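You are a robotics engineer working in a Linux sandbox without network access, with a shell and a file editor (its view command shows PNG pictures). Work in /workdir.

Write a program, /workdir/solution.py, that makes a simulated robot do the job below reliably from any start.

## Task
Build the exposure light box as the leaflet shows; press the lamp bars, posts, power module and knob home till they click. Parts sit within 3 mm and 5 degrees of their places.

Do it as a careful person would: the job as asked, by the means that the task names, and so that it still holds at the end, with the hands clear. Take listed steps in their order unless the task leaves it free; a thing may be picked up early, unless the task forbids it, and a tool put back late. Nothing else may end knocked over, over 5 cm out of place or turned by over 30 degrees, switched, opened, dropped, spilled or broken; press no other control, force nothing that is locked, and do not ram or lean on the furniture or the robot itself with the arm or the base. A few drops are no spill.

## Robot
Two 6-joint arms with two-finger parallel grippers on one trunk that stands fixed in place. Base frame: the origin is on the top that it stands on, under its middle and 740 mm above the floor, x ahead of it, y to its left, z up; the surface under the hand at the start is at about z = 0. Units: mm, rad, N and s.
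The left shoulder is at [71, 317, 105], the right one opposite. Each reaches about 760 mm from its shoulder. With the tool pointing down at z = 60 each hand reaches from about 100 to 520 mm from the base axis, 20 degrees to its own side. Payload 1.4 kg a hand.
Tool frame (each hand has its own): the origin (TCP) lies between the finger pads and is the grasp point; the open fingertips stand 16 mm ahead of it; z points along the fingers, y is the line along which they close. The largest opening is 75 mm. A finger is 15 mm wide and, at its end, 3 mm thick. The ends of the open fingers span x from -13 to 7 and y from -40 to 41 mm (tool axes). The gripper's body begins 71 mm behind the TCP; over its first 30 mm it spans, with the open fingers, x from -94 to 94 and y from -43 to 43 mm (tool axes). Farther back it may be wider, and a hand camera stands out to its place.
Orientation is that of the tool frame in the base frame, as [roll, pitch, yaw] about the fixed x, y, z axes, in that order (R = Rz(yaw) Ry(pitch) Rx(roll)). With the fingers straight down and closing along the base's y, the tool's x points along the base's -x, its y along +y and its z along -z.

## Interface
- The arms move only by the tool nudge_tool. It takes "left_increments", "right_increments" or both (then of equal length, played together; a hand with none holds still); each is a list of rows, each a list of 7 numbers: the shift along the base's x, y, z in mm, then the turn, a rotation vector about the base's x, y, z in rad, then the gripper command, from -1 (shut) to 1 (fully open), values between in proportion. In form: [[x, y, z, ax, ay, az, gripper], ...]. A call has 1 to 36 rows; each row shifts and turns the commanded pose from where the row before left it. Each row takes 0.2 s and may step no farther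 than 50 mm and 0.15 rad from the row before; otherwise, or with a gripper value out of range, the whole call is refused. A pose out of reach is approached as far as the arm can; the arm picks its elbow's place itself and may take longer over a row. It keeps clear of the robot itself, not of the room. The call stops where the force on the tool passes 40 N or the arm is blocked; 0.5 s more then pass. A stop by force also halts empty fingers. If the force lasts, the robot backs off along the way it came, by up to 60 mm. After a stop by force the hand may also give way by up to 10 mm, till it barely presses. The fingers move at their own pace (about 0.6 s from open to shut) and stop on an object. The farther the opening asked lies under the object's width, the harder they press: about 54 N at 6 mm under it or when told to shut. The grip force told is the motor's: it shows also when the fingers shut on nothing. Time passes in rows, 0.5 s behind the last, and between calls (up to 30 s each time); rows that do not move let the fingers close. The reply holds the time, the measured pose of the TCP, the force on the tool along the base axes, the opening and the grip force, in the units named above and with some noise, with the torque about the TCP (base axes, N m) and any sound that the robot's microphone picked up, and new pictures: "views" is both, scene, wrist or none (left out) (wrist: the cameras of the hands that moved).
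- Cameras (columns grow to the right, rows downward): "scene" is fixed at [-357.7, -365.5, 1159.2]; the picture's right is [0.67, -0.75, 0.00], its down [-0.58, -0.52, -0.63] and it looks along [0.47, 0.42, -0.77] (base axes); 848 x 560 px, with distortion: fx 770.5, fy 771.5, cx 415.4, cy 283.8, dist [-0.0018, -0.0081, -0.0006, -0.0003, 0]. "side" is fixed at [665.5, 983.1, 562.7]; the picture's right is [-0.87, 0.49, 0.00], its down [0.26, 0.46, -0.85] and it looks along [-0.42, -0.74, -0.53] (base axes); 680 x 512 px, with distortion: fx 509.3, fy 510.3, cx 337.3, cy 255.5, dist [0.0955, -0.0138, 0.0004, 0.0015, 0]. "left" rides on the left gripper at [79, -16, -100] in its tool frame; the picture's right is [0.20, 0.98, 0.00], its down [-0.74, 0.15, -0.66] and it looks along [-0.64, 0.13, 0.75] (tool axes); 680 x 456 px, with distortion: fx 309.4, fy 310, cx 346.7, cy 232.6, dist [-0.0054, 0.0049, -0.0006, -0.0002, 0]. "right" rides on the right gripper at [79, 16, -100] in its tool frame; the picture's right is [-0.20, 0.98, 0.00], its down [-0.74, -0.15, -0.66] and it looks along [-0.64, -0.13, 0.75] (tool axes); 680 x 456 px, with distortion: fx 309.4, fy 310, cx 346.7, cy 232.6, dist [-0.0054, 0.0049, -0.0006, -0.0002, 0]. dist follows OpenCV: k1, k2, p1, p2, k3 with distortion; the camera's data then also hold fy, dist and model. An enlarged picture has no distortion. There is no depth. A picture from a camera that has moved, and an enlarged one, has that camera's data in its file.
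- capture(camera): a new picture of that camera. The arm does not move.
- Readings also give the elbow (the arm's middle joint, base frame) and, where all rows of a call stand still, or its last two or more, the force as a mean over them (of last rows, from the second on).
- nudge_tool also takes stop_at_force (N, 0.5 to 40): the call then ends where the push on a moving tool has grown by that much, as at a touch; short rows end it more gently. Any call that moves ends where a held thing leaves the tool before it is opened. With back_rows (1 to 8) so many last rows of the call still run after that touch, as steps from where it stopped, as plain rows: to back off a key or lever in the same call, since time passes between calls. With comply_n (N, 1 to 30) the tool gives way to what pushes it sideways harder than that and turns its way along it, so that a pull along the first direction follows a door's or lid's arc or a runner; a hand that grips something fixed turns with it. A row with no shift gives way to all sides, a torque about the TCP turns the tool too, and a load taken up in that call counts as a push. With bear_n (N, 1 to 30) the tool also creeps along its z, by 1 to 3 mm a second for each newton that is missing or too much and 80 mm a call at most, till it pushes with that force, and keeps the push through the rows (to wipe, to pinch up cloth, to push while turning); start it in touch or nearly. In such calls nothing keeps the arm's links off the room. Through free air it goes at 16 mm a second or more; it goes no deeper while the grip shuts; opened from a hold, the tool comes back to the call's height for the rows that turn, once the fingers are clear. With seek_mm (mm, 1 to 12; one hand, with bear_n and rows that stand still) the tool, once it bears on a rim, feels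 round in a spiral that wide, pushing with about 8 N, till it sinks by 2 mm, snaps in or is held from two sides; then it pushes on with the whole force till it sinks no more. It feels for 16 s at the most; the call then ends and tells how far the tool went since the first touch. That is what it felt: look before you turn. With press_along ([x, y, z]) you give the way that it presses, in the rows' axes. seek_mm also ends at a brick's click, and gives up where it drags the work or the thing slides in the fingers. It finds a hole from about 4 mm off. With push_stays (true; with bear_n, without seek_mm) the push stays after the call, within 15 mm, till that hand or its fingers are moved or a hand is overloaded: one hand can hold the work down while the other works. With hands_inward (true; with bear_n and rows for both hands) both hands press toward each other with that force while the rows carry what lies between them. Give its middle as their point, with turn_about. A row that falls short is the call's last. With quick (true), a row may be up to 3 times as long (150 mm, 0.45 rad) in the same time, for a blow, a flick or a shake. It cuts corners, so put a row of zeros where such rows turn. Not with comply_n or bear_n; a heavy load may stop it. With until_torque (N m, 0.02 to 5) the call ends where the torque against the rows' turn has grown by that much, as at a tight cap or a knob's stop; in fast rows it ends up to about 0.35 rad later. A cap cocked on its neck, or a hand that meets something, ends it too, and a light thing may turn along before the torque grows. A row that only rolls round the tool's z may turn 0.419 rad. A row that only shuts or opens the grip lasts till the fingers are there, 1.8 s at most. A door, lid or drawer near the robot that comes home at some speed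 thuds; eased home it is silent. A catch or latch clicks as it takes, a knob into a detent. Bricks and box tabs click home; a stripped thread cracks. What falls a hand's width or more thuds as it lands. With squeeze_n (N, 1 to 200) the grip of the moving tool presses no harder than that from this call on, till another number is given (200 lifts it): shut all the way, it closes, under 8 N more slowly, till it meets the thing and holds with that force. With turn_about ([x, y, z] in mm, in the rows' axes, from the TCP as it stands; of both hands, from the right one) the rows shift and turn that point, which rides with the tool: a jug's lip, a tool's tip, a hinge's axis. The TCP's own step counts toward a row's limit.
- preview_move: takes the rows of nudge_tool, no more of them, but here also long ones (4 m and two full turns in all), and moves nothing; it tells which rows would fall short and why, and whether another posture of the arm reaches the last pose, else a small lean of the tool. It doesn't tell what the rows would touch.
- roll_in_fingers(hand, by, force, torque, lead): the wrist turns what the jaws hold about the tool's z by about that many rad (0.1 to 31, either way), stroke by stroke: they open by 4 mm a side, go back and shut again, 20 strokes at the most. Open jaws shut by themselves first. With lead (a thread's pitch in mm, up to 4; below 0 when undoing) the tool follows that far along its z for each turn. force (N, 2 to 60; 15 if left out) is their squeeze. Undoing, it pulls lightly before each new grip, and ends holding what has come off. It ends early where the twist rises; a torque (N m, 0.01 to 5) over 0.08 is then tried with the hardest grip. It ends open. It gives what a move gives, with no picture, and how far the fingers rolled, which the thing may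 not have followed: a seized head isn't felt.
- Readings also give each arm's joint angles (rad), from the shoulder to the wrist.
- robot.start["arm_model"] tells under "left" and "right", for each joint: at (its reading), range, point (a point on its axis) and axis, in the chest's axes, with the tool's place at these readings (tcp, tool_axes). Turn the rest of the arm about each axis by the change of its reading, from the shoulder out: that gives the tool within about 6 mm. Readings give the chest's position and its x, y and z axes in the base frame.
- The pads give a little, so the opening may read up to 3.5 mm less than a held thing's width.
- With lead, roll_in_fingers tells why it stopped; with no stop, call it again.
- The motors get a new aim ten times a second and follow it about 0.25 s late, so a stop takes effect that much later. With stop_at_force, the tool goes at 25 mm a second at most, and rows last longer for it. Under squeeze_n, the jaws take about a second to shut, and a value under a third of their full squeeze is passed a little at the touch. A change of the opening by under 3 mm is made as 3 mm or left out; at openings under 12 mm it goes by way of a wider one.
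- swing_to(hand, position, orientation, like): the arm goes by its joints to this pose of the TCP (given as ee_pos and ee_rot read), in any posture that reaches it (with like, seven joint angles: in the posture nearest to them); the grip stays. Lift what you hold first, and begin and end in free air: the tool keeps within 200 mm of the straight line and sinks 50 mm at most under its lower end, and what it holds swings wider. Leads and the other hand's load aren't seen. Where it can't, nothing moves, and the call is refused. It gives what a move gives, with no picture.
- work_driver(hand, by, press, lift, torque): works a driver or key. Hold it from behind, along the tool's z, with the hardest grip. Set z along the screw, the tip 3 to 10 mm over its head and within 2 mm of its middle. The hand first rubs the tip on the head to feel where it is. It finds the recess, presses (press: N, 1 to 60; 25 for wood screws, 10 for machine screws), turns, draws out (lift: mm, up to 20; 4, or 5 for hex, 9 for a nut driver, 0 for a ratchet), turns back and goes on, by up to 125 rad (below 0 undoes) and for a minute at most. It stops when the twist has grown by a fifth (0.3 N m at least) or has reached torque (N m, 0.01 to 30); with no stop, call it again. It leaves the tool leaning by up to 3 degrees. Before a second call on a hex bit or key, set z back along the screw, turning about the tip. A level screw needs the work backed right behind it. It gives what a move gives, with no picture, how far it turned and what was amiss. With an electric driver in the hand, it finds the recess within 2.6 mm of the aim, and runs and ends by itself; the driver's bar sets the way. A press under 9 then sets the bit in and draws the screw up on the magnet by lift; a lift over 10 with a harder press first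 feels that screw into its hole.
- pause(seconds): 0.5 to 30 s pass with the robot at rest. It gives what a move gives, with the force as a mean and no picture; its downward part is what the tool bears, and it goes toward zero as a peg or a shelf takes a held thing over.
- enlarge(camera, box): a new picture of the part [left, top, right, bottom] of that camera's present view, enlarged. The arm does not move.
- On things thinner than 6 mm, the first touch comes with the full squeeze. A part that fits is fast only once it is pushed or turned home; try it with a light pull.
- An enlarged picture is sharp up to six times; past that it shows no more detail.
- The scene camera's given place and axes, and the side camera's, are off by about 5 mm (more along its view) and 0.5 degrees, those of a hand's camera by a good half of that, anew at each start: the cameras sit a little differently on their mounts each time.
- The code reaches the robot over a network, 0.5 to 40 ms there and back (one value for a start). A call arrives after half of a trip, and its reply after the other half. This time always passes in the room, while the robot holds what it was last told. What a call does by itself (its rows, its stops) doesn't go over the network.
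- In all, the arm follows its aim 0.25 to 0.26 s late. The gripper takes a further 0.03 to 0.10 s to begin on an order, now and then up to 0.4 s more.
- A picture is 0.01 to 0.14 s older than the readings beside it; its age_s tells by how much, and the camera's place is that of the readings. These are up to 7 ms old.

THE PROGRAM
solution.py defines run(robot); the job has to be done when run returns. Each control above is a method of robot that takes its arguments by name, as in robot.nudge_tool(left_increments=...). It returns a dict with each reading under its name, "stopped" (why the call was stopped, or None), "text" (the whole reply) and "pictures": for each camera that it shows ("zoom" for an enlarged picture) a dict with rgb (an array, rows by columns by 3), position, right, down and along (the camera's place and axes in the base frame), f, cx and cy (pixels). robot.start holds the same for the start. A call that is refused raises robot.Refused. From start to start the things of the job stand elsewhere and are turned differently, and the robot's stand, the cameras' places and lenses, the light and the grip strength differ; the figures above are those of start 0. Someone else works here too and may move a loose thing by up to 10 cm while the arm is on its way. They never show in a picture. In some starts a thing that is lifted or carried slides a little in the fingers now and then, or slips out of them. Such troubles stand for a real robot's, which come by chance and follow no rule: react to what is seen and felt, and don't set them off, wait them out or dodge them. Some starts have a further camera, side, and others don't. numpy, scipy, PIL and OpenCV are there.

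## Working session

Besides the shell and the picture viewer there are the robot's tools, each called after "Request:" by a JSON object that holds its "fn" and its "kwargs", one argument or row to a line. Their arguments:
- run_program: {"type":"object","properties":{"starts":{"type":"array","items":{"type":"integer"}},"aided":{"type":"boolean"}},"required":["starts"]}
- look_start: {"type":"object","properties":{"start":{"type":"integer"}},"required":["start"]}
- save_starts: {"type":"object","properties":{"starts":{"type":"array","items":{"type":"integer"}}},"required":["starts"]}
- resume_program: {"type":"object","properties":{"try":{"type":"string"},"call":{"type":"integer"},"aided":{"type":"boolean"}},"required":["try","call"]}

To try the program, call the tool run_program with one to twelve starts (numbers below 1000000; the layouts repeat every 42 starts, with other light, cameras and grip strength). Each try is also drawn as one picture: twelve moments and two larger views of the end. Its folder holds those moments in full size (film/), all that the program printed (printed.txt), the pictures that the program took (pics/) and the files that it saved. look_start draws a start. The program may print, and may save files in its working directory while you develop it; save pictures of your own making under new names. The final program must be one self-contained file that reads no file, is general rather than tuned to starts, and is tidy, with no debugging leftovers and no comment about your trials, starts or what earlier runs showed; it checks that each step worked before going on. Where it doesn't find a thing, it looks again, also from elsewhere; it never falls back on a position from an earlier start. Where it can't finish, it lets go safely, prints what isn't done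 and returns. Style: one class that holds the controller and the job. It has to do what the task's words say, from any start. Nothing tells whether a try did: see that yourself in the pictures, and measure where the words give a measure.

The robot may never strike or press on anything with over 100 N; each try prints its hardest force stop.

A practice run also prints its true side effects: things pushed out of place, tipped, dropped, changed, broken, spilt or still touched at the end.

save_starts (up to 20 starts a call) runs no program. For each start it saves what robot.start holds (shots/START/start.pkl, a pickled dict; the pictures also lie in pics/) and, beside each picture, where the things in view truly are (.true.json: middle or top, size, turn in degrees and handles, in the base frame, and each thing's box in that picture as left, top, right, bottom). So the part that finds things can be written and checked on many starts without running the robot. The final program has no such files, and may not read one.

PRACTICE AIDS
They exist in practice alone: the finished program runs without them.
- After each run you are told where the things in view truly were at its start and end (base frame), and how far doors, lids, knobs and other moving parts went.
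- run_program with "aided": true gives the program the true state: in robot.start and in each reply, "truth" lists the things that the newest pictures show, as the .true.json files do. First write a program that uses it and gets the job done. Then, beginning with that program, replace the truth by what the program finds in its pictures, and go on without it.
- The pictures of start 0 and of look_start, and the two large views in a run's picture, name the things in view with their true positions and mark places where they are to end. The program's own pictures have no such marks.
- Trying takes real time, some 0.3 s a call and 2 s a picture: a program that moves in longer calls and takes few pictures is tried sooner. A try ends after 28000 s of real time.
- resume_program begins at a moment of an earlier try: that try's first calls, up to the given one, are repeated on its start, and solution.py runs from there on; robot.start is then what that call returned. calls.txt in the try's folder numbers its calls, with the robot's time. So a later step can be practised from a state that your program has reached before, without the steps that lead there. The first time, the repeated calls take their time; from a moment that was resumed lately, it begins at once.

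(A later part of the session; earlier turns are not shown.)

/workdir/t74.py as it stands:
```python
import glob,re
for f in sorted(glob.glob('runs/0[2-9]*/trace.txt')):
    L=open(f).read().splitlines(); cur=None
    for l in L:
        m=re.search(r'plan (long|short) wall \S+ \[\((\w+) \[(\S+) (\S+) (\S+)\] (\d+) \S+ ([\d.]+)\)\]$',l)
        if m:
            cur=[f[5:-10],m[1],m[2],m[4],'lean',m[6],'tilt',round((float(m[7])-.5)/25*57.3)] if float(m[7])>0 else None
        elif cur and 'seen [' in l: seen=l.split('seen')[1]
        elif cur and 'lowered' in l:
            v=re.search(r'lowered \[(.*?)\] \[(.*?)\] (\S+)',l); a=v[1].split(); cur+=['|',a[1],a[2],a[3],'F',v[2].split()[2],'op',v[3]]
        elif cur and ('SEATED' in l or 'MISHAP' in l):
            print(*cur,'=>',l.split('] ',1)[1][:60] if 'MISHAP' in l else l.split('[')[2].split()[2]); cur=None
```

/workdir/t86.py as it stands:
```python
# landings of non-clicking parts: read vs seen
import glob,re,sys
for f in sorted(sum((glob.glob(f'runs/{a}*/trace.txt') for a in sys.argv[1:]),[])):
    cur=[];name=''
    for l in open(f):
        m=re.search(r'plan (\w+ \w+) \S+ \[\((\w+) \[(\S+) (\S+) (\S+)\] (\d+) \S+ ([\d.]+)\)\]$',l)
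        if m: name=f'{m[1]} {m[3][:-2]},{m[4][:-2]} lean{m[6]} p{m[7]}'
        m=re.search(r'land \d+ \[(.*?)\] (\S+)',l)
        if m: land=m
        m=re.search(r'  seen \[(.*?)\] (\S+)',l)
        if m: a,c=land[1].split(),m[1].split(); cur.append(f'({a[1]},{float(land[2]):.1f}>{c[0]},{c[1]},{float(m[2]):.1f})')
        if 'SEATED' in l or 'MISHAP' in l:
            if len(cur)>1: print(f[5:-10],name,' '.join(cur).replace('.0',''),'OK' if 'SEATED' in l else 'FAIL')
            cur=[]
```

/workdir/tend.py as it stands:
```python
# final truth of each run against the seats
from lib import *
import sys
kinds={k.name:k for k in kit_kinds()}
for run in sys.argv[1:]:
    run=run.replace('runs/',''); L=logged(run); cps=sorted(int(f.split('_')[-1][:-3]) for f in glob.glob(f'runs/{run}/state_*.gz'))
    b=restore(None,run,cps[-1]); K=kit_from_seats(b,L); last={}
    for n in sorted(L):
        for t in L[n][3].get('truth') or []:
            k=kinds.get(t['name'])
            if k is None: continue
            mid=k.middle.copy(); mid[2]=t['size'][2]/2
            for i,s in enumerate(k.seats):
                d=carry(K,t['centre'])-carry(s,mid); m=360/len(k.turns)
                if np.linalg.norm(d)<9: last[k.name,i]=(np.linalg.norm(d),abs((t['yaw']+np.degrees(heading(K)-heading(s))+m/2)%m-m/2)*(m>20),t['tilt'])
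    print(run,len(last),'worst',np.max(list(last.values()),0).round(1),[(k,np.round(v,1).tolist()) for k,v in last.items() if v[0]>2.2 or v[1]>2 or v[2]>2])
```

Request:
{"fn": "run_program", "kwargs": {
  "starts": [78,162,168,85,165,170],
  "aided": true
}}

```text
start 78: the program ran to its end; ended at 1399 s after 1130 calls; force stops 0; side effects: none; picture: runs/042_start78/film.png
truly, at the start (base frame, mm): short wall middle [297.0, 539.0, 41.0], turned -96.0 degrees; short wall middle [331.0, 535.0, 41.0], turned -96.0 degrees; long wall middle [365.0, 531.0, 41.0], turned -96.0 degrees; long wall middle [399.0, 527.0, 41.0], turned -96.0 degrees; glass top middle [516.0, 514.0, 17.0], turned -96.0 degrees; pressure lid middle [472.0, -30.0, 28.0], turned -96.0 degrees; lamp bar middle [172.0, -50.0, 14.0], turned 175.0 degrees; lamp bar middle [282.0, -3.0, 17.0], turned -96.0 degrees; lamp bar middle [243.0, -106.0, 17.0], turned -10.0 degrees; lamp bar middle [370.0, -13.0, 17.0], turned -96.0 degrees; corner post middle [255.0, -146.0, 52.0], turned -96.0 degrees; corner post middle [309.0, -152.0, 52.0], turned -96.0 degrees; corner post middle [364.0, -158.0, 52.0], turned -96.0 degrees; corner post middle [419.0, -164.0, 52.0], turned -96.0 degrees; power module middle [170.0, 430.0, 12.0], turned 118.0 degrees; timer knob middle [274.0, 179.0, 19.0], turned -96.0 degrees
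truly, at the end (base frame, mm): short wall middle [488.0, 332.0, 63.0], turned 174.0 degrees; short wall middle [464.0, 123.0, 63.0], turned 174.0 degrees; long wall middle [397.0, 236.0, 63.0], turned 84.0 degrees; long wall middle [556.0, 218.0, 63.0], turned 84.0 degrees; glass top middle [476.0, 227.0, 101.0], turned -96.0 degrees; pressure lid middle [475.0, 227.0, 118.0], turned -96.0 degrees; lamp bar middle [529.0, 221.0, 36.0], turned -97.0 degrees; lamp bar middle [493.0, 225.0, 36.0], turned 84.0 degrees; lamp bar middle [422.0, 233.0, 36.0], turned -97.0 degrees; lamp bar middle [458.0, 229.0, 36.0], turned -97.0 degrees; corner post middle [567.0, 322.0, 62.0], turned -8.0 degrees; corner post middle [543.0, 113.0, 62.0], turned -7.0 degrees; corner post middle [408.0, 340.0, 62.0], turned -7.0 degrees; corner post middle [384.0, 131.0, 62.0], turned -7.0 degrees; power module middle [362.0, 295.0, 38.0], turned -97.0 degrees; timer knob middle [348.0, 171.0, 44.0], turned -107.0 degrees
The light box is built.

start 162: the program ran to its end; ended at 1351 s after 968 calls; force stops 0; side effects: none; picture: runs/042_start162/film.png
truly, at the start (base frame, mm): short wall middle [297.0, 539.0, 41.0], turned -96.0 degrees; short wall middle [331.0, 535.0, 41.0], turned -96.0 degrees; long wall middle [365.0, 531.0, 41.0], turned -96.0 degrees; long wall middle [399.0, 527.0, 41.0], turned -96.0 degrees; glass top middle [516.0, 514.0, 17.0], turned -96.0 degrees; pressure lid middle [472.0, -30.0, 28.0], turned -96.0 degrees; lamp bar middle [172.0, -50.0, 14.0], turned 175.0 degrees; lamp bar middle [282.0, -3.0, 17.0], turned -96.0 degrees; lamp bar middle [243.0, -106.0, 17.0], turned -10.0 degrees; lamp bar middle [370.0,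 -13.0, 17.0], turned -96.0 degrees; corner post middle [255.0, -146.0, 52.0], turned -96.0 degrees; corner post middle [309.0, -152.0, 52.0], turned -96.0 degrees; corner post middle [364.0, -158.0, 52.0], turned -96.0 degrees; corner post middle [419.0, -164.0, 52.0], turned -96.0 degrees; power module middle [170.0, 430.0, 12.0], turned 118.0 degrees; timer knob middle [274.0, 179.0, 19.0], turned -96.0 degrees
truly, at the end (base frame, mm): short wall middle [487.0, 331.0, 63.0], turned 174.0 degrees; short wall middle [463.0, 123.0, 63.0], turned 174.0 degrees; long wall middle [556.0, 217.0, 63.0], turned 84.0 degrees; long wall middle [396.0, 236.0, 63.0], turned 84.0 degrees; glass top middle [475.0, 226.0, 101.0], turned -96.0 degrees; pressure lid middle [476.0, 227.0, 118.0], turned -97.0 degrees; lamp bar middle [529.0, 221.0, 36.0], turned -96.0 degrees; lamp bar middle [493.0, 225.0, 36.0], turned 83.0 degrees; lamp bar middle [422.0, 233.0, 36.0], turned -96.0 degrees; lamp bar middle [458.0, 229.0, 36.0], turned -96.0 degrees; corner post middle [567.0, 322.0, 62.0], turned -7.0 degrees; corner post middle [543.0, 113.0, 62.0], turned -7.0 degrees; corner post middle [408.0, 340.0, 62.0], turned -7.0 degrees; corner post middle [384.0, 131.0, 62.0], turned -7.0 degrees; power module middle [362.0, 295.0, 38.0], turned -96.0 degrees; timer knob middle [348.0, 171.0, 44.0], turned -107.0 degrees
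The light box is built.

start 168: the program ran to its end; ended at 1401 s after 1020 calls; force stops 0; side effects: none; picture: runs/042_start168/film.png
truly, at the start (base frame, mm): short wall middle [350.0, 527.0, 41.0], turned -103.0 degrees; short wall middle [383.0, 519.0, 41.0], turned -103.0 degrees; long wall middle [416.0, 512.0, 41.0], turned -103.0 degrees; long wall middle [449.0, 504.0, 41.0], turned -103.0 degrees; glass top middle [564.0, 477.0, 17.0], turned -103.0 degrees; pressure lid middle [458.0, -57.0, 28.0], turned -103.0 degrees; lamp bar middle [132.0, -9.0, 8.0], turned 121.0 degrees; lamp bar middle [273.0, -10.0, 17.0], turned -103.0 degrees; lamp bar middle [316.0, -19.0, 17.0], turned -103.0 degrees; lamp bar middle [273.0, -234.0, 13.0], turned 9.0 degrees; corner post middle [229.0, -148.0, 52.0], turned -103.0 degrees; corner post middle [283.0, -161.0, 52.0], turned -103.0 degrees; corner post middle [336.0, -173.0, 52.0], turned -103.0 degrees; corner post middle [390.0, -185.0, 52.0], turned -103.0 degrees; power module middle [313.0, 294.0, 21.0], turned -103.0 degrees; timer knob middle [153.0, 132.0, 10.0], turned 31.0 degrees
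truly, at the end (base frame, mm): short wall middle [514.0, 300.0, 63.0], turned 167.0 degrees; short wall middle [467.0, 95.0, 63.0], turned 167.0 degrees; long wall middle [569.0, 179.0, 63.0], turned 77.0 degrees; long wall middle [413.0, 216.0, 63.0], turned 77.0 degrees; glass top middle [491.0, 197.0, 101.0], turned -103.0 degrees; pressure lid middle [491.0, 197.0, 118.0], turned -103.0 degrees; lamp bar middle [544.0, 185.0, 36.0], turned -103.0 degrees; lamp bar middle [509.0, 193.0, 36.0], turned -103.0 degrees; lamp bar middle [473.0, 201.0, 36.0], turned 77.0 degrees; lamp bar middle [438.0, 209.0, 36.0], turned 77.0 degrees; corner post middle [593.0, 281.0, 62.0], turned -13.0 degrees; corner post middle [437.0, 317.0, 62.0], turned -13.0 degrees; corner post middle [389.0, 112.0, 62.0], turned -13.0 degrees; power module middle [386.0, 277.0, 38.0], turned 77.0 degrees; timer knob middle [358.0, 156.0, 44.0], turned -40.0 degrees
The light box is built.

start 85: the program ran to its end; ended at 1535 s after 1187 calls; force stops 0; side effects: none; picture: runs/042_start85/film.png
truly, at the start (base frame, mm): short wall middle [320.0, 577.0, 41.0], turned -102.0 degrees; short wall middle [353.0, 570.0, 41.0], turned -102.0 degrees; long wall middle [386.0, 563.0, 41.0], turned -102.0 degrees; long wall middle [419.0, 557.0, 41.0], turned -102.0 degrees; glass top middle [583.0, 587.0, 17.0], turned 174.0 degrees; pressure lid middle [441.0, -5.0, 28.0], turned -102.0 degrees; lamp bar middle [145.0, -52.0, 13.0], turned -81.0 degrees; lamp bar middle [255.0, 39.0, 17.0], turned -102.0 degrees; lamp bar middle [330.0, -161.0, 17.0], turned -9.0 degrees; lamp bar middle [341.0, 21.0, 17.0], turned -102.0 degrees; corner post middle [214.0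, -100.0, 52.0], turned -102.0 degrees; corner post middle [268.0, -112.0, 52.0], turned -102.0 degrees; corner post middle [322.0, -123.0, 52.0], turned -102.0 degrees; corner post middle [376.0, -134.0, 52.0], turned -102.0 degrees; power module middle [288.0, 344.0, 21.0], turned -102.0 degrees; timer knob middle [283.0, 465.0, 19.0], turned 56.0 degrees
truly, at the end (base frame, mm): short wall middle [489.0, 354.0, 63.0], turned 168.0 degrees; short wall middle [446.0, 148.0, 63.0], turned 169.0 degrees; long wall middle [547.0, 234.0, 63.0], turned -102.0 degrees; long wall middle [390.0, 267.0, 63.0], turned -102.0 degrees; glass top middle [469.0, 251.0, 101.0], turned 78.0 degrees; pressure lid middle [469.0, 250.0, 118.0], turned -102.0 degrees; lamp bar middle [486.0, 247.0, 36.0], turned 78.0 degrees; lamp bar middle [521.0, 239.0, 36.0], turned 79.0 degrees; lamp bar middle [415.0, 261.0, 36.0], turned 78.0 degrees; lamp bar middle [451.0, 254.0, 36.0], turned -102.0 degrees; corner post middle [568.0, 337.0, 62.0], turned -12.0 degrees; corner post middle [525.0, 131.0, 62.0], turned -12.0 degrees; corner post middle [411.0, 369.0, 62.0], turned -102.0 degrees; corner post middle [369.0, 164.0, 62.0], turned -12.0 degrees; power module middle [362.0, 329.0, 38.0], turned -102.0 degrees; timer knob middle [336.0, 206.0, 44.0], turned -76.0 degrees
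Mishap: the lamp bar does not go into its seat
Mishap: the lamp bar does not go into its seat
Mishap: the lamp bar does not go into its seat
The light box is built.

start 165: the program ran to its end; ended at 1366 s after 1054 calls; force stops 0; side effects: none; picture: runs/042_start165/film.png
truly, at the start (base frame, mm): short wall middle [212.0, 9.0, 41.0], turned -81.0 degrees; short wall middle [246.0, 15.0, 41.0], turned -81.0 degrees; long wall middle [279.0, 20.0, 41.0], turned -81.0 degrees; long wall middle [313.0, 25.0, 41.0], turned -81.0 degrees; glass top middle [479.0, 125.0, 17.0], turned 30.0 degrees; pressure lid middle [533.0, -491.0, 28.0], turned -81.0 degrees; lamp bar middle [190.0, -603.0, 8.0], turned -101.0 degrees; lamp bar middle [629.0, -736.0, 8.0], turned -18.0 degrees; lamp bar middle [387.0, -510.0, 17.0], turned -81.0 degrees; lamp bar middle [430.0, -503.0, 17.0], turned -81.0 degrees; corner post middle [355.0, -662.0, 52.0], turned -81.0 degrees; corner post middle [409.0, -653.0, 52.0], turned -81.0 degrees; corner post middle [463.0, -644.0, 52.0], turned -81.0 degrees; corner post middle [518.0, -635.0, 52.0], turned -81.0 degrees; power module middle [266.0, -220.0, 21.0], turned -81.0 degrees; timer knob middle [137.0, -125.0, 10.0], turned -141.0 degrees
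truly, at the end (base frame, mm): short wall middle [450.0, -139.0, 63.0], turned -171.0 degrees; short wall middle [483.0, -347.0, 63.0], turned -171.0 degrees; long wall middle [547.0, -231.0, 63.0], turned 99.0 degrees; long wall middle [389.0, -255.0, 63.0], turned 99.0 degrees; glass top middle [468.0, -244.0, 101.0], turned -81.0 degrees; pressure lid middle [466.0, -244.0, 118.0], turned -81.0 degrees; lamp bar middle [521.0, -235.0, 36.0], turned 99.0 degrees; lamp bar middle [414.0, -252.0, 36.0], turned 99.0 degrees; lamp bar middle [485.0, -241.0, 36.0], turned 99.0 degrees; lamp bar middle [450.0, -246.0, 36.0], turned -81.0 degrees; corner post middle [530.0, -127.0, 62.0], turned 9.0 degrees; corner post middle [563.0, -334.0, 62.0], turned 9.0 degrees; corner post middle [372.0, -152.0, 62.0], turned 9.0 degrees; corner post middle [405.0, -360.0, 62.0], turned -81.0 degrees; power module middle [340.0, -208.0, 38.0], turned 99.0 degrees; timer knob middle [360.0, -332.0, 44.0], turned 43.0 degrees
The light box is built.

start 170: the program ran to its end; ended at 1525 s after 1136 calls; force stops 0; side effects: none; picture: runs/042_start170/film.png
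truly, at the start (base frame, mm): short wall middle [225.0, 90.0, 41.0], turned -83.0 degrees; short wall middle [259.0, 94.0, 41.0], turned -83.0 degrees; long wall middle [293.0, 99.0, 41.0], turned -83.0 degrees; long wall middle [326.0, 103.0, 41.0], turned -83.0 degrees; glass top middle [443.0, 118.0, 17.0], turned -83.0 degrees; pressure lid middle [530.0, -420.0, 28.0], turned -83.0 degrees; lamp bar middle [520.0, -641.0, 8.0], turned 21.0 degrees; lamp bar middle [265.0, -471.0, 16.0], turned 16.0 degrees; lamp bar middle [384.0, -434.0, 17.0], turned -83.0 degrees; lamp bar middle [427.0, -428.0, 17.0], turned -83.0 degrees; corner post middle [347.0, -585.0, 52.0], turned -83.0 degrees; corner post middle [402.0, -578.0, 52.0], turned -83.0 degrees; corner post middle [456.0, -571.0, 52.0], turned -83.0 degrees; corner post middle [511.0, -564.0, 52.0], turned -83.0 degrees; power module middle [69.0, -103.0, 12.0], turned 38.0 degrees; timer knob middle [175.0, 13.0, 10.0], turned -153.0 degrees
truly, at the end (base frame, mm): short wall middle [459.0, -66.0, 63.0], turned -173.0 degrees; short wall middle [486.0, -274.0, 63.0], turned -173.0 degrees; long wall middle [553.0, -161.0, 63.0], turned -83.0 degrees; long wall middle [394.0, -180.0, 63.0], turned -83.0 degrees; glass top middle [472.0, -170.0, 101.0], turned -83.0 degrees; pressure lid middle [473.0, -171.0, 118.0], turned -83.0 degrees; lamp bar middle [419.0, -177.0, 36.0], turned -83.0 degrees; lamp bar middle [526.0, -163.0, 36.0], turned -82.0 degrees; lamp bar middle [490.0, -168.0, 36.0], turned -83.0 degrees; lamp bar middle [455.0, -173.0, 36.0], turned -83.0 degrees; corner post middle [539.0, -56.0, 62.0], turned 7.0 degrees; corner post middle [565.0, -264.0, 62.0], turned -83.0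 degrees; corner post middle [380.0, -76.0, 62.0], turned -83.0 degrees; corner post middle [407.0, -285.0, 62.0], turned -83.0 degrees; power module middle [347.0, -131.0, 38.0], turned -83.0 degrees; timer knob middle [363.0, -255.0, 44.0], turned 126.0 degrees
Mishap: no clear way for the right arm
Mishap: no clear way for the right arm
Mishap: the power module is not where it was
The light box is built.
```

```bash
cd /workdir; R=$(ls runs | tail -1 | cut -c1-3); python3 t86.py $R; python3 t74.py | grep ^$R; python3 tend.py runs/${R}_*
```

```text
042_start162 long wall 0,80 lean42 p6.2 (2.1,1.8>-0.9,0,0.7) (3.3,0.7>-0.5,2.3,0.2) (3.3,7.1>0.3,0.8,5.6) OK
042_start162 short wall 105, lean30 p0.0 (0.8,0.8>-0.4,0.9,0.8) (0.8,0.3>-0.4,1.1,0.4) (-0.9,8.6>-0.2,-0.4,9) OK
042_start162 glass top 0, lean30 p0.0 (0.5,5>-1.1,0.7,4.9) (0,7.2>-1.9,0.7,8.2) OK
042_start162 pressure lid 0, lean30 p0.0 (0.4,2.9>-0.6,0.8,3.4) (0.4,7.2>-0.7,0,6.8) OK
042_start165 long wall 0,80 lean17 p6.2 (1.5,0.6>-0.1,1.8,0.5) (0.7,7.6>-1,1.1,7.2) OK
042_start165 long wall 0,-80 lean10 p0.0 (0.2,0.5>-1.9,0.2,0) (0.1,9.7>-0.5,0,9.4) OK
042_start165 short wall 105, lean30 p0.0 (1.7,0.1>-1.3,2,-0.3) (-0.4,6.4>0.2,-0.3,6.7) OK
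042_start168 long wall 0,80 lean19 p7.5 (0.7,0.7>-2,1,0.1) (0.5,6.2>0.6,0.9,5.7) OK
042_start170 long wall 0,80 lean60 p1.4 (2.5,-1.6>0.9,3,-2.5) (0,4.8>-0.6,0.4,4.5) OK
042_start170 short wall 105, lean30 p0.0 (0.7,-1.7>-1.6,0.8,-1.7) (-0.1,7.5>0.2,0.1,7.5) OK
042_start78 long wall 0,80 lean42 p6.2 (3.4,1.1>-1.7,2.2,-0.2) (2.4,3.7>-0.9,0,1.9) (4.4,7.4>-0.9,0.7,5) OK
042_start78 short wall -105, lean30 p0.0 (-0.8,-1.6>-2.1,-0.9,-1.5) (1.4,-1.7>-2,0.6,-1.9) (1,-1.7>2,0.7,-1.8) (0.2,9.8>0.3,0,9.9) OK
042_start162 long left 80.0 lean 42 tilt 13 | -3.8 51.3 10.0 F 7.2 op 3.3 | -2.2 6.1 5.7 F 4.5 op 4.8 => 0
042_start165 long right 80.0 lean 17 tilt 13 | 1.8 50.4 9.9 F 6.3 op 3.3 | 5.2 4.0 5.8 F 1.6 op 5.3 => 0.1
042_start168 long left 80.0 lean 19 tilt 16 | 2.2 53.1 14.1 F 8.4 op 3.2 | 7.6 30.6 12.9 F 7.8 op 4.9 => 0
042_start170 long left 80.0 lean 60 tilt 2 | 0.3 34.9 -0.1 F -1.3 op 3.2 | 0.4 -0.4 0 F 0.4 op 4.0 => -0.2
042_start78 long left 80.0 lean 42 tilt 13 | -4.1 52.6 9.7 F 8.4 op 3.2 | -2.1 13.6 6.3 F 5.2 op 5.2 => 0
042_start85 long left 80.0 lean 32 tilt 13 | -2.5 51.9 9.5 F 6.1 op 3.2 | -2.3 1.2 4.5 F 1.4 op 4.6 => -0.1
042_start162 16 worst [1.4 0.5 0. ] []
042_start165 16 worst [1.6 0.1 0. ] []
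042_start168 16 worst [1.3 0.1 0. ] []
042_start170 16 worst [1.4 0.7 0. ] []
042_start78 16 worst [1.2 1.5 0. ] []
042_start85 16 worst [1.2 0.8 0. ] []
```

```bash
cd /workdir && ls && wc -l src/*
```

```text
# Notes (keep up to date)
Leaflet order: 4 lamp bars; knob+power module; 4 posts; 2 long (black) walls; 2 short (orange) walls; glass top; lid.
shots/0..29 = saved starts (layouts 30..41 not yet seen).  mont.py: python3 mont.py out.png cols width files...
D.pkl
D_019_start3.pkl
D_019_start5.pkl
S.pkl
__pycache__
cal.pkl
calls.py
colours.pkl
e1.py
e10.py
e11.py
e12.py
e13.py
e14.py
e2.py
e3.py
e4.py
e5.py
e6.py
e7.py
e8.py
e9.py
e_.py
ed.py
ends.txt
final.py
lib.py
m1.png
m2.png
mk.sh
mock.py
mont.py
o1.txt
o2.txt
obs0.pkl
pics
pv.py
rec.py
resume.txt
runs
shots
solution.py
solution_final_v1.py
src
src_bak10
src_bak11
src_bak12
src_bak13
src_bak14
src_bak7
src_bak9
src_patch.py
start0
t1.py
t10.py
t11.py
t12.py
t13.py
t14.py
t15.py
t16.py
t17.py
t18.py
t19.py
t2.py
t20.py
t21.py
t22.py
t23.py
t24.py
t25.py
t26.py
t27.py
t28.py
t29.py
t3.py
t30.py
t31.py
t32.py
t33.py
t34.py
t35.py
t36.py
t37.py
t38.py
t39.py
t4.py
t40.py
t41.py
t42.py
t43.py
t44.py
t45.py
t46.py
t47.py
t48.py
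t49.py
t5.py
t50.py
t51.py
t52.py
t53.py
t54.py
t55.py
t56.py
t57.py
t58.py
t59.py
t6.py
t60.py
t61.py
t62.py
t63.py
t64.py
t65.py
t66.py
t67.py
t68.py
t69.py
t7.py
t70.py
t71.py
t72.py
t73.py
t74.py
t75.py
t76.py
t8.py
t80.py
t81.py
t82.py
t83.py
t84.py
t85.py
t86.py
t87.py
t88.py
t9.py
tend.py
tends.py
tq.sh
tr.sh
    10 src/_head.py
   218 src/a_geom.py
   118 src/b_shapes.py
   331 src/c_kit.py
   256 src/d_vision.py
   210 src/e_search.py
   221 src/m_class.py
   354 src/n_look.py
   117 src/o_find.py
   189 src/p_plan.py
   294 src/q_handle.py
   134 src/r_fit.py
    88 src/s_job.py
  2540 total
```

```bash
cd /workdir && ls runs | tail -20 && grep -n -i "lamp bar\|does not go" runs/042_start85/printed.txt | head -20; wc -l runs/042_start85/trace.txt
```

```text
038_start34
038_start35
039_start36
039_start37
039_start38
039_start39
039_start40
039_start41
041_start120
041_start123
041_start36
041_start39
041_start78
041_start81
042_start162
042_start165
042_start168
042_start170
042_start78
042_start85
1:Mishap: the lamp bar does not go into its seat
2:Mishap: the lamp bar does not go into its seat
3:Mishap: the lamp bar does not go into its seat
459 runs/042_start85/trace.txt
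```

```bash
cd /workdir && cat src/r_fit.py src/s_job.py; cat tq.sh
```

```text
    # ------------------------------------------------------------ fitting

    def hover(self, arm, stop):
        """Holds the part just over its seat, and measures it there till it is where it was taken to be."""
        part = arm.part
        for _ in range(3):
            self.settle(arm, shifted(stop.pose, EZ * HOVER) @ inv(arm.hold), (0.7, 0.4))
            before = part.pose
            self.sight_hold(arm)
            if np.abs(carry(before, part.kind.sole) - carry(part.pose, part.kind.sole)).max() < 1.5:
                break

    def enter(self, arm, stop, loose):
        """Sets the held part lightly on the mouth of its seat, again and again till it sinks in.

        A loose grip lets a part that has to come aslant lie flat there.
        """
        part, sort, trim, seen = arm.part, arm.part.kind, np.zeros(3), 0
        sunk = lambda: (carry(stop.pose, sort.sole) - carry(part.pose, sort.sole))[:, 2].min()
        self.come_over(arm, stop.pose @ inv(arm.hold), 25)
        self.watch(self.other(arm), part)
        self.sight_hold(arm)
        for attempt in range(10):
            if attempt >= seen:
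                self.hover(arm, stop)
                seen = attempt + 4 * (sort.clicks and not loose)
            scatter, depth = self.random.normal(size=2) * 0.1 * attempt, sort.bite + 3
            aim = shifted(stop.pose, np.r_[scatter - sort.bite * stop.pose[:2, 2], 0])
            T = shifted(aim, trim) @ inv(arm.hold)
            self.settle(arm, shifted(T, EZ * HOVER), (0.3,))
            self.straight(arm, shifted(T, -EZ * (depth if sort.clicks else depth + min(attempt + 1, 4))), 3, force=0)
            trace('land', attempt, told(motion(stop.pose, part.pose)), sunk(), arm.force)
            if not sort.clicks:
                self.sight_hold(arm)
                trace('  seen', told(motion(stop.pose, part.pose)), sunk())
            trim += (0.3 if sort.clicks else 0.45) * np.clip(aim[:3, 3] - part.pose[:3, 3], -2, 2) * (1, 1, 0)
            if loose:
                self.fingers(arm, 0, squeeze_n=4)
                self.follow(arm, [true_joints(arm.goal, arm.error)] * 4, force=2.5)
                trace('  loose', told(motion(stop.pose, part.pose)), sunk())
            if sunk() > sort.bite:
                return
            if loose:
                self.bear(arm, 0)
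                self.fingers(arm, 0, squeeze_n=200)
            self.straight(arm, shifted(T, EZ * (HOVER + 6 * (not sort.clicks))), 10, rest=0, force=0)
        raise RuntimeError(f'the {sort.name} does not go into its seat')

    def lower(self, arm, seat, force):
        """Takes a part that has entered its seat down to the bottom; once it is well in, with a light grip."""
        part = arm.part
        begin, way = pose(part.pose[:3, 3], seat[:3, :3]) @ inv(arm.hold), part.pose[2, 3] - seat[2, 3] + 1
        for top, bottom in ((0, 18), (18, way)) if way > 20 else ((0, way),):
            if top:
                self.fingers(arm, 0, squeeze_n=5)
            depths = np.linspace(top, bottom, int(abs(bottom - top) / 8) + 2)
            q = self.solve(arm, np.array([self.eased(arm, shifted(begin, -EZ * d)) for d in depths]))[0]
            self.follow(arm, paced(arm.name, [q[0] if top else self.joints(arm), *q], 5), force=force)
            trace('lowered', told(motion(seat, part.pose)), arm.force, arm.opening)
        if way > 20 and part.pose[2, 3] - seat[2, 3] > 4:
            self.unbind(arm, seat)

    def unbind(self, arm, seat):
        """Frees a wall that leans and binds in its slots: the fingers part, and one rights it till it slides home."""
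        self.bear(arm, 0)
        tool, across, slack = self.tool(arm), seat[:3, 1], 2 * PLAY
        self.fingers(arm, arm.width + slack, 4, squeeze_n=200)
        shift = across @ (seat[:3, 3] - carry(tool, TIP)) + np.sign(across @ tool[:3, 2]) * (slack / 2 - 1)
        self.straight(arm, shifted(tool, across * shift), 2, force=0)
        trace('unbind', shift, arm.opening, arm.force, self.heard)

    def press(self, arm):
        """Pushes down ever harder, as far as the arm can, till a click is heard. Tells whether it was."""
        q = self.joints(arm)
        for force in np.unique(np.minimum(np.arange(8, 37, 4), 0.31 / np.abs(press_lead(q)).max())):
            if 'snap' in self.heard:
                break
            try:
                self.follow(arm, [q] * 3, rest=2, force=force)
            except RuntimeError as trouble:
                print(f'Pressing no harder: {trouble}')
                break
            trace('  press', force, told(motion(self.tool(arm, q), self.tool(arm))), arm.force, self.heard)
        self.follow(arm, [q] * 5, force=1)
        return 'snap' in self.heard

    def centre(self, arm, seat):
        """Sets a part that has play in its seat down anew till it lies in the middle."""
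        trim = np.zeros(3)
        for _ in range(5):
            miss = (arm.part.pose - seat)[:3, 3] * (1, 1, 0)
            trace('centre', miss)
            if np.linalg.norm(miss) < 0.8:
                break
            trim -= 0.6 * miss.clip(-2, 2)
            T = shifted(seat, trim) @ inv(arm.hold)
            self.straight(arm, shifted(T, EZ * 4), 3, rest=0, force=0)
            self.straight(arm, shifted(T, -EZ * 1.5), 3, force=0)

    def tamp(self, part):
        """Presses a part that lies in its seat home with shut fingertips. Tells whether it clicked."""
        arm, _ = self.poke(part, [(carry(part.pose, EZ * (part.kind.skin[:, 2].max() + 8)), -EZ * 11)])
        clicked = self.press(arm)
        self.bear(arm, 0)
        self.rise(arm, 30, 8)
        return clicked

    def insert(self, arm, stop):
        """Fits the held part into its seat, lets go, and checks that it sits there."""
        part, sort, self.heard = arm.part, arm.part.kind, ''
        loose = sort.clicks and stop.pose[2, 2] < np.cos(0.05)
        self.enter(arm, stop, loose)
        if sort.floats:
            self.lower(arm, stop.seat, 0)
            self.centre(arm, stop.seat)
        elif not loose:
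            self.lower(arm, stop.seat, 1)
            if sort.clicks:
                self.press(arm)
        self.release(arm, stop.seat)
        fit, clicked = self.sight(arm, part, learn=True), 'snap' in self.heard
        trace('SEATED', sort.name, clicked, told(motion(stop.seat, fit.pose)))
        if convincing(fit) and lies_in(sort, fit.pose, stop.seat):
            part.pose = fit.pose
        elif not (sort.clicks and clicked):
            self.rise(arm, 20)
            self.relocate(arm, part, self.tool(arm))
        home = lies_in(sort, part.pose, stop.seat)
        if sort.clicks:
            home = clicked or home and self.tamp(part)
        if not home:
            raise RuntimeError(f'the {sort.name} did not go home')
        part.pose = part.seat = stop.seat

    # ------------------------------------------------------------ the job

    def advance(self, sort, seat):
        """Does the next thing that brings a part to the seat."""
        holder = next((arm for arm in self.arms.values() if arm.part), None)
        lost = next((part for part in self.parts if part.pose is None and part.kind is sort), None)
        if lost and not holder:
            return self.find(lost)
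        move = self.plan(sort, seat, holder)
        if holder and (move is None or holder.mishaps > (2 if sort.stands else 4)):
            return self.lay_aside(holder)
        if move is None:
            loose = [part for part in self.parts if part.kind is sort and part.seat is None]
            part = min(loose, key=lambda part: (part is not self.in_work, part.studied))
            (self.shove if part.studied else self.find)(part)
            raise RuntimeError(f'no arm could take a {sort.name} as it lay')
        if not (move.take or move.put):
            return self.hand_over(holder, move.meeting)
        T = (move.take or move.put).pose @ move.grasp
        try:
            if holder:
                (self.put_down if move.put.place else self.insert)(holder, move.put)
            elif move.take.part.seen_by is move.arm:
                self.take(move)
            else:
                self.relocate(move.arm, move.take.part, T)
        except RuntimeError:
            move.arm.setbacks.append(T)
            raise

    def recover(self):
        """Brings the hands into free air after a mishap, and notes what they have lost."""
        self.headroom = 0
        for arm in self.arms.values():
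            self.send(arm, [arm.aim] * 3, squeeze_n=200)
            arm.mishaps += 1
            if arm.part and arm.opening < max(arm.width - 8, 0.4 * arm.width):
                part, arm.part = arm.part, None
                part.last, part.pose = part.pose, None
            self.back_off(arm)
        if any(part.pose is not None for part in self.parts):
            self.follow_box()

    def filled(self, sort, seat):
        return any(p.kind is sort and p.seat is not None and np.allclose(p.seat[:, 3], seat[:, 3]) for p in self.parts)

    def fill(self, sort, seat):
        for _ in range(20):
            if self.filled(sort, seat):
                return
            checkpoint(self)
            self.advance(sort, seat)
        raise RuntimeError(f'a {sort.name} gets no nearer to its place')

    def persist(self, tries, step, *details):
        """Does a step, over again after each mishap. Tells whether it got done."""
        for mishaps in range(tries):
            try:
                if mishaps:
                    self.recover()
                step(*details)
                return True
            except Exception as trouble:
                print(f'Mishap: {trouble}')
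                trace('MISHAP', repr(trouble) if isinstance(trouble, RuntimeError) else __import__('traceback').format_exc())
        return False

    def withdraw(self):
        """Sets down what the hands still hold, and takes them clear of the work."""
        self.recover()
        for arm in self.arms.values():
            if arm.part:
                self.lay_aside(arm)
        for arm in sorted(self.arms.values(), key=lambda arm: -self.tool(arm)[2, 3]):
            self.travel(arm, parked(arm.name))

    def build(self):
        """Does the whole job in the leaflet's order, and tells what is left undone."""
        steps = [(sort, seat) for sort in self.kinds for seat in sort.seats]
        ready = self.persist(2, self.find_plate) and self.persist(3, self.survey)
        while ready and steps and self.persist(12, self.fill, *steps[0]):
            steps.pop(0)
            for arm in self.arms.values():
                arm.setbacks.clear()
        if not self.persist(3, self.withdraw):
            print('The hands could not be taken clear.')
        print('Not fitted: ' + ', '.join(sort.name for sort, _ in steps) if steps else 'The light box is built.')
#!/bin/bash
# tq.sh RUN [from [to]] : short trace
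./tr.sh "$@" | grep -vE "^\[[0-9]+ t[0-9]+\] (sight|scan|left|right|scene|side|at grasp|lowered)" | sed -E 's/ t[0-9]+\]/]/; s/np.int64//g; s/\.0\b//g' | cut -c1-${W:-175}
```

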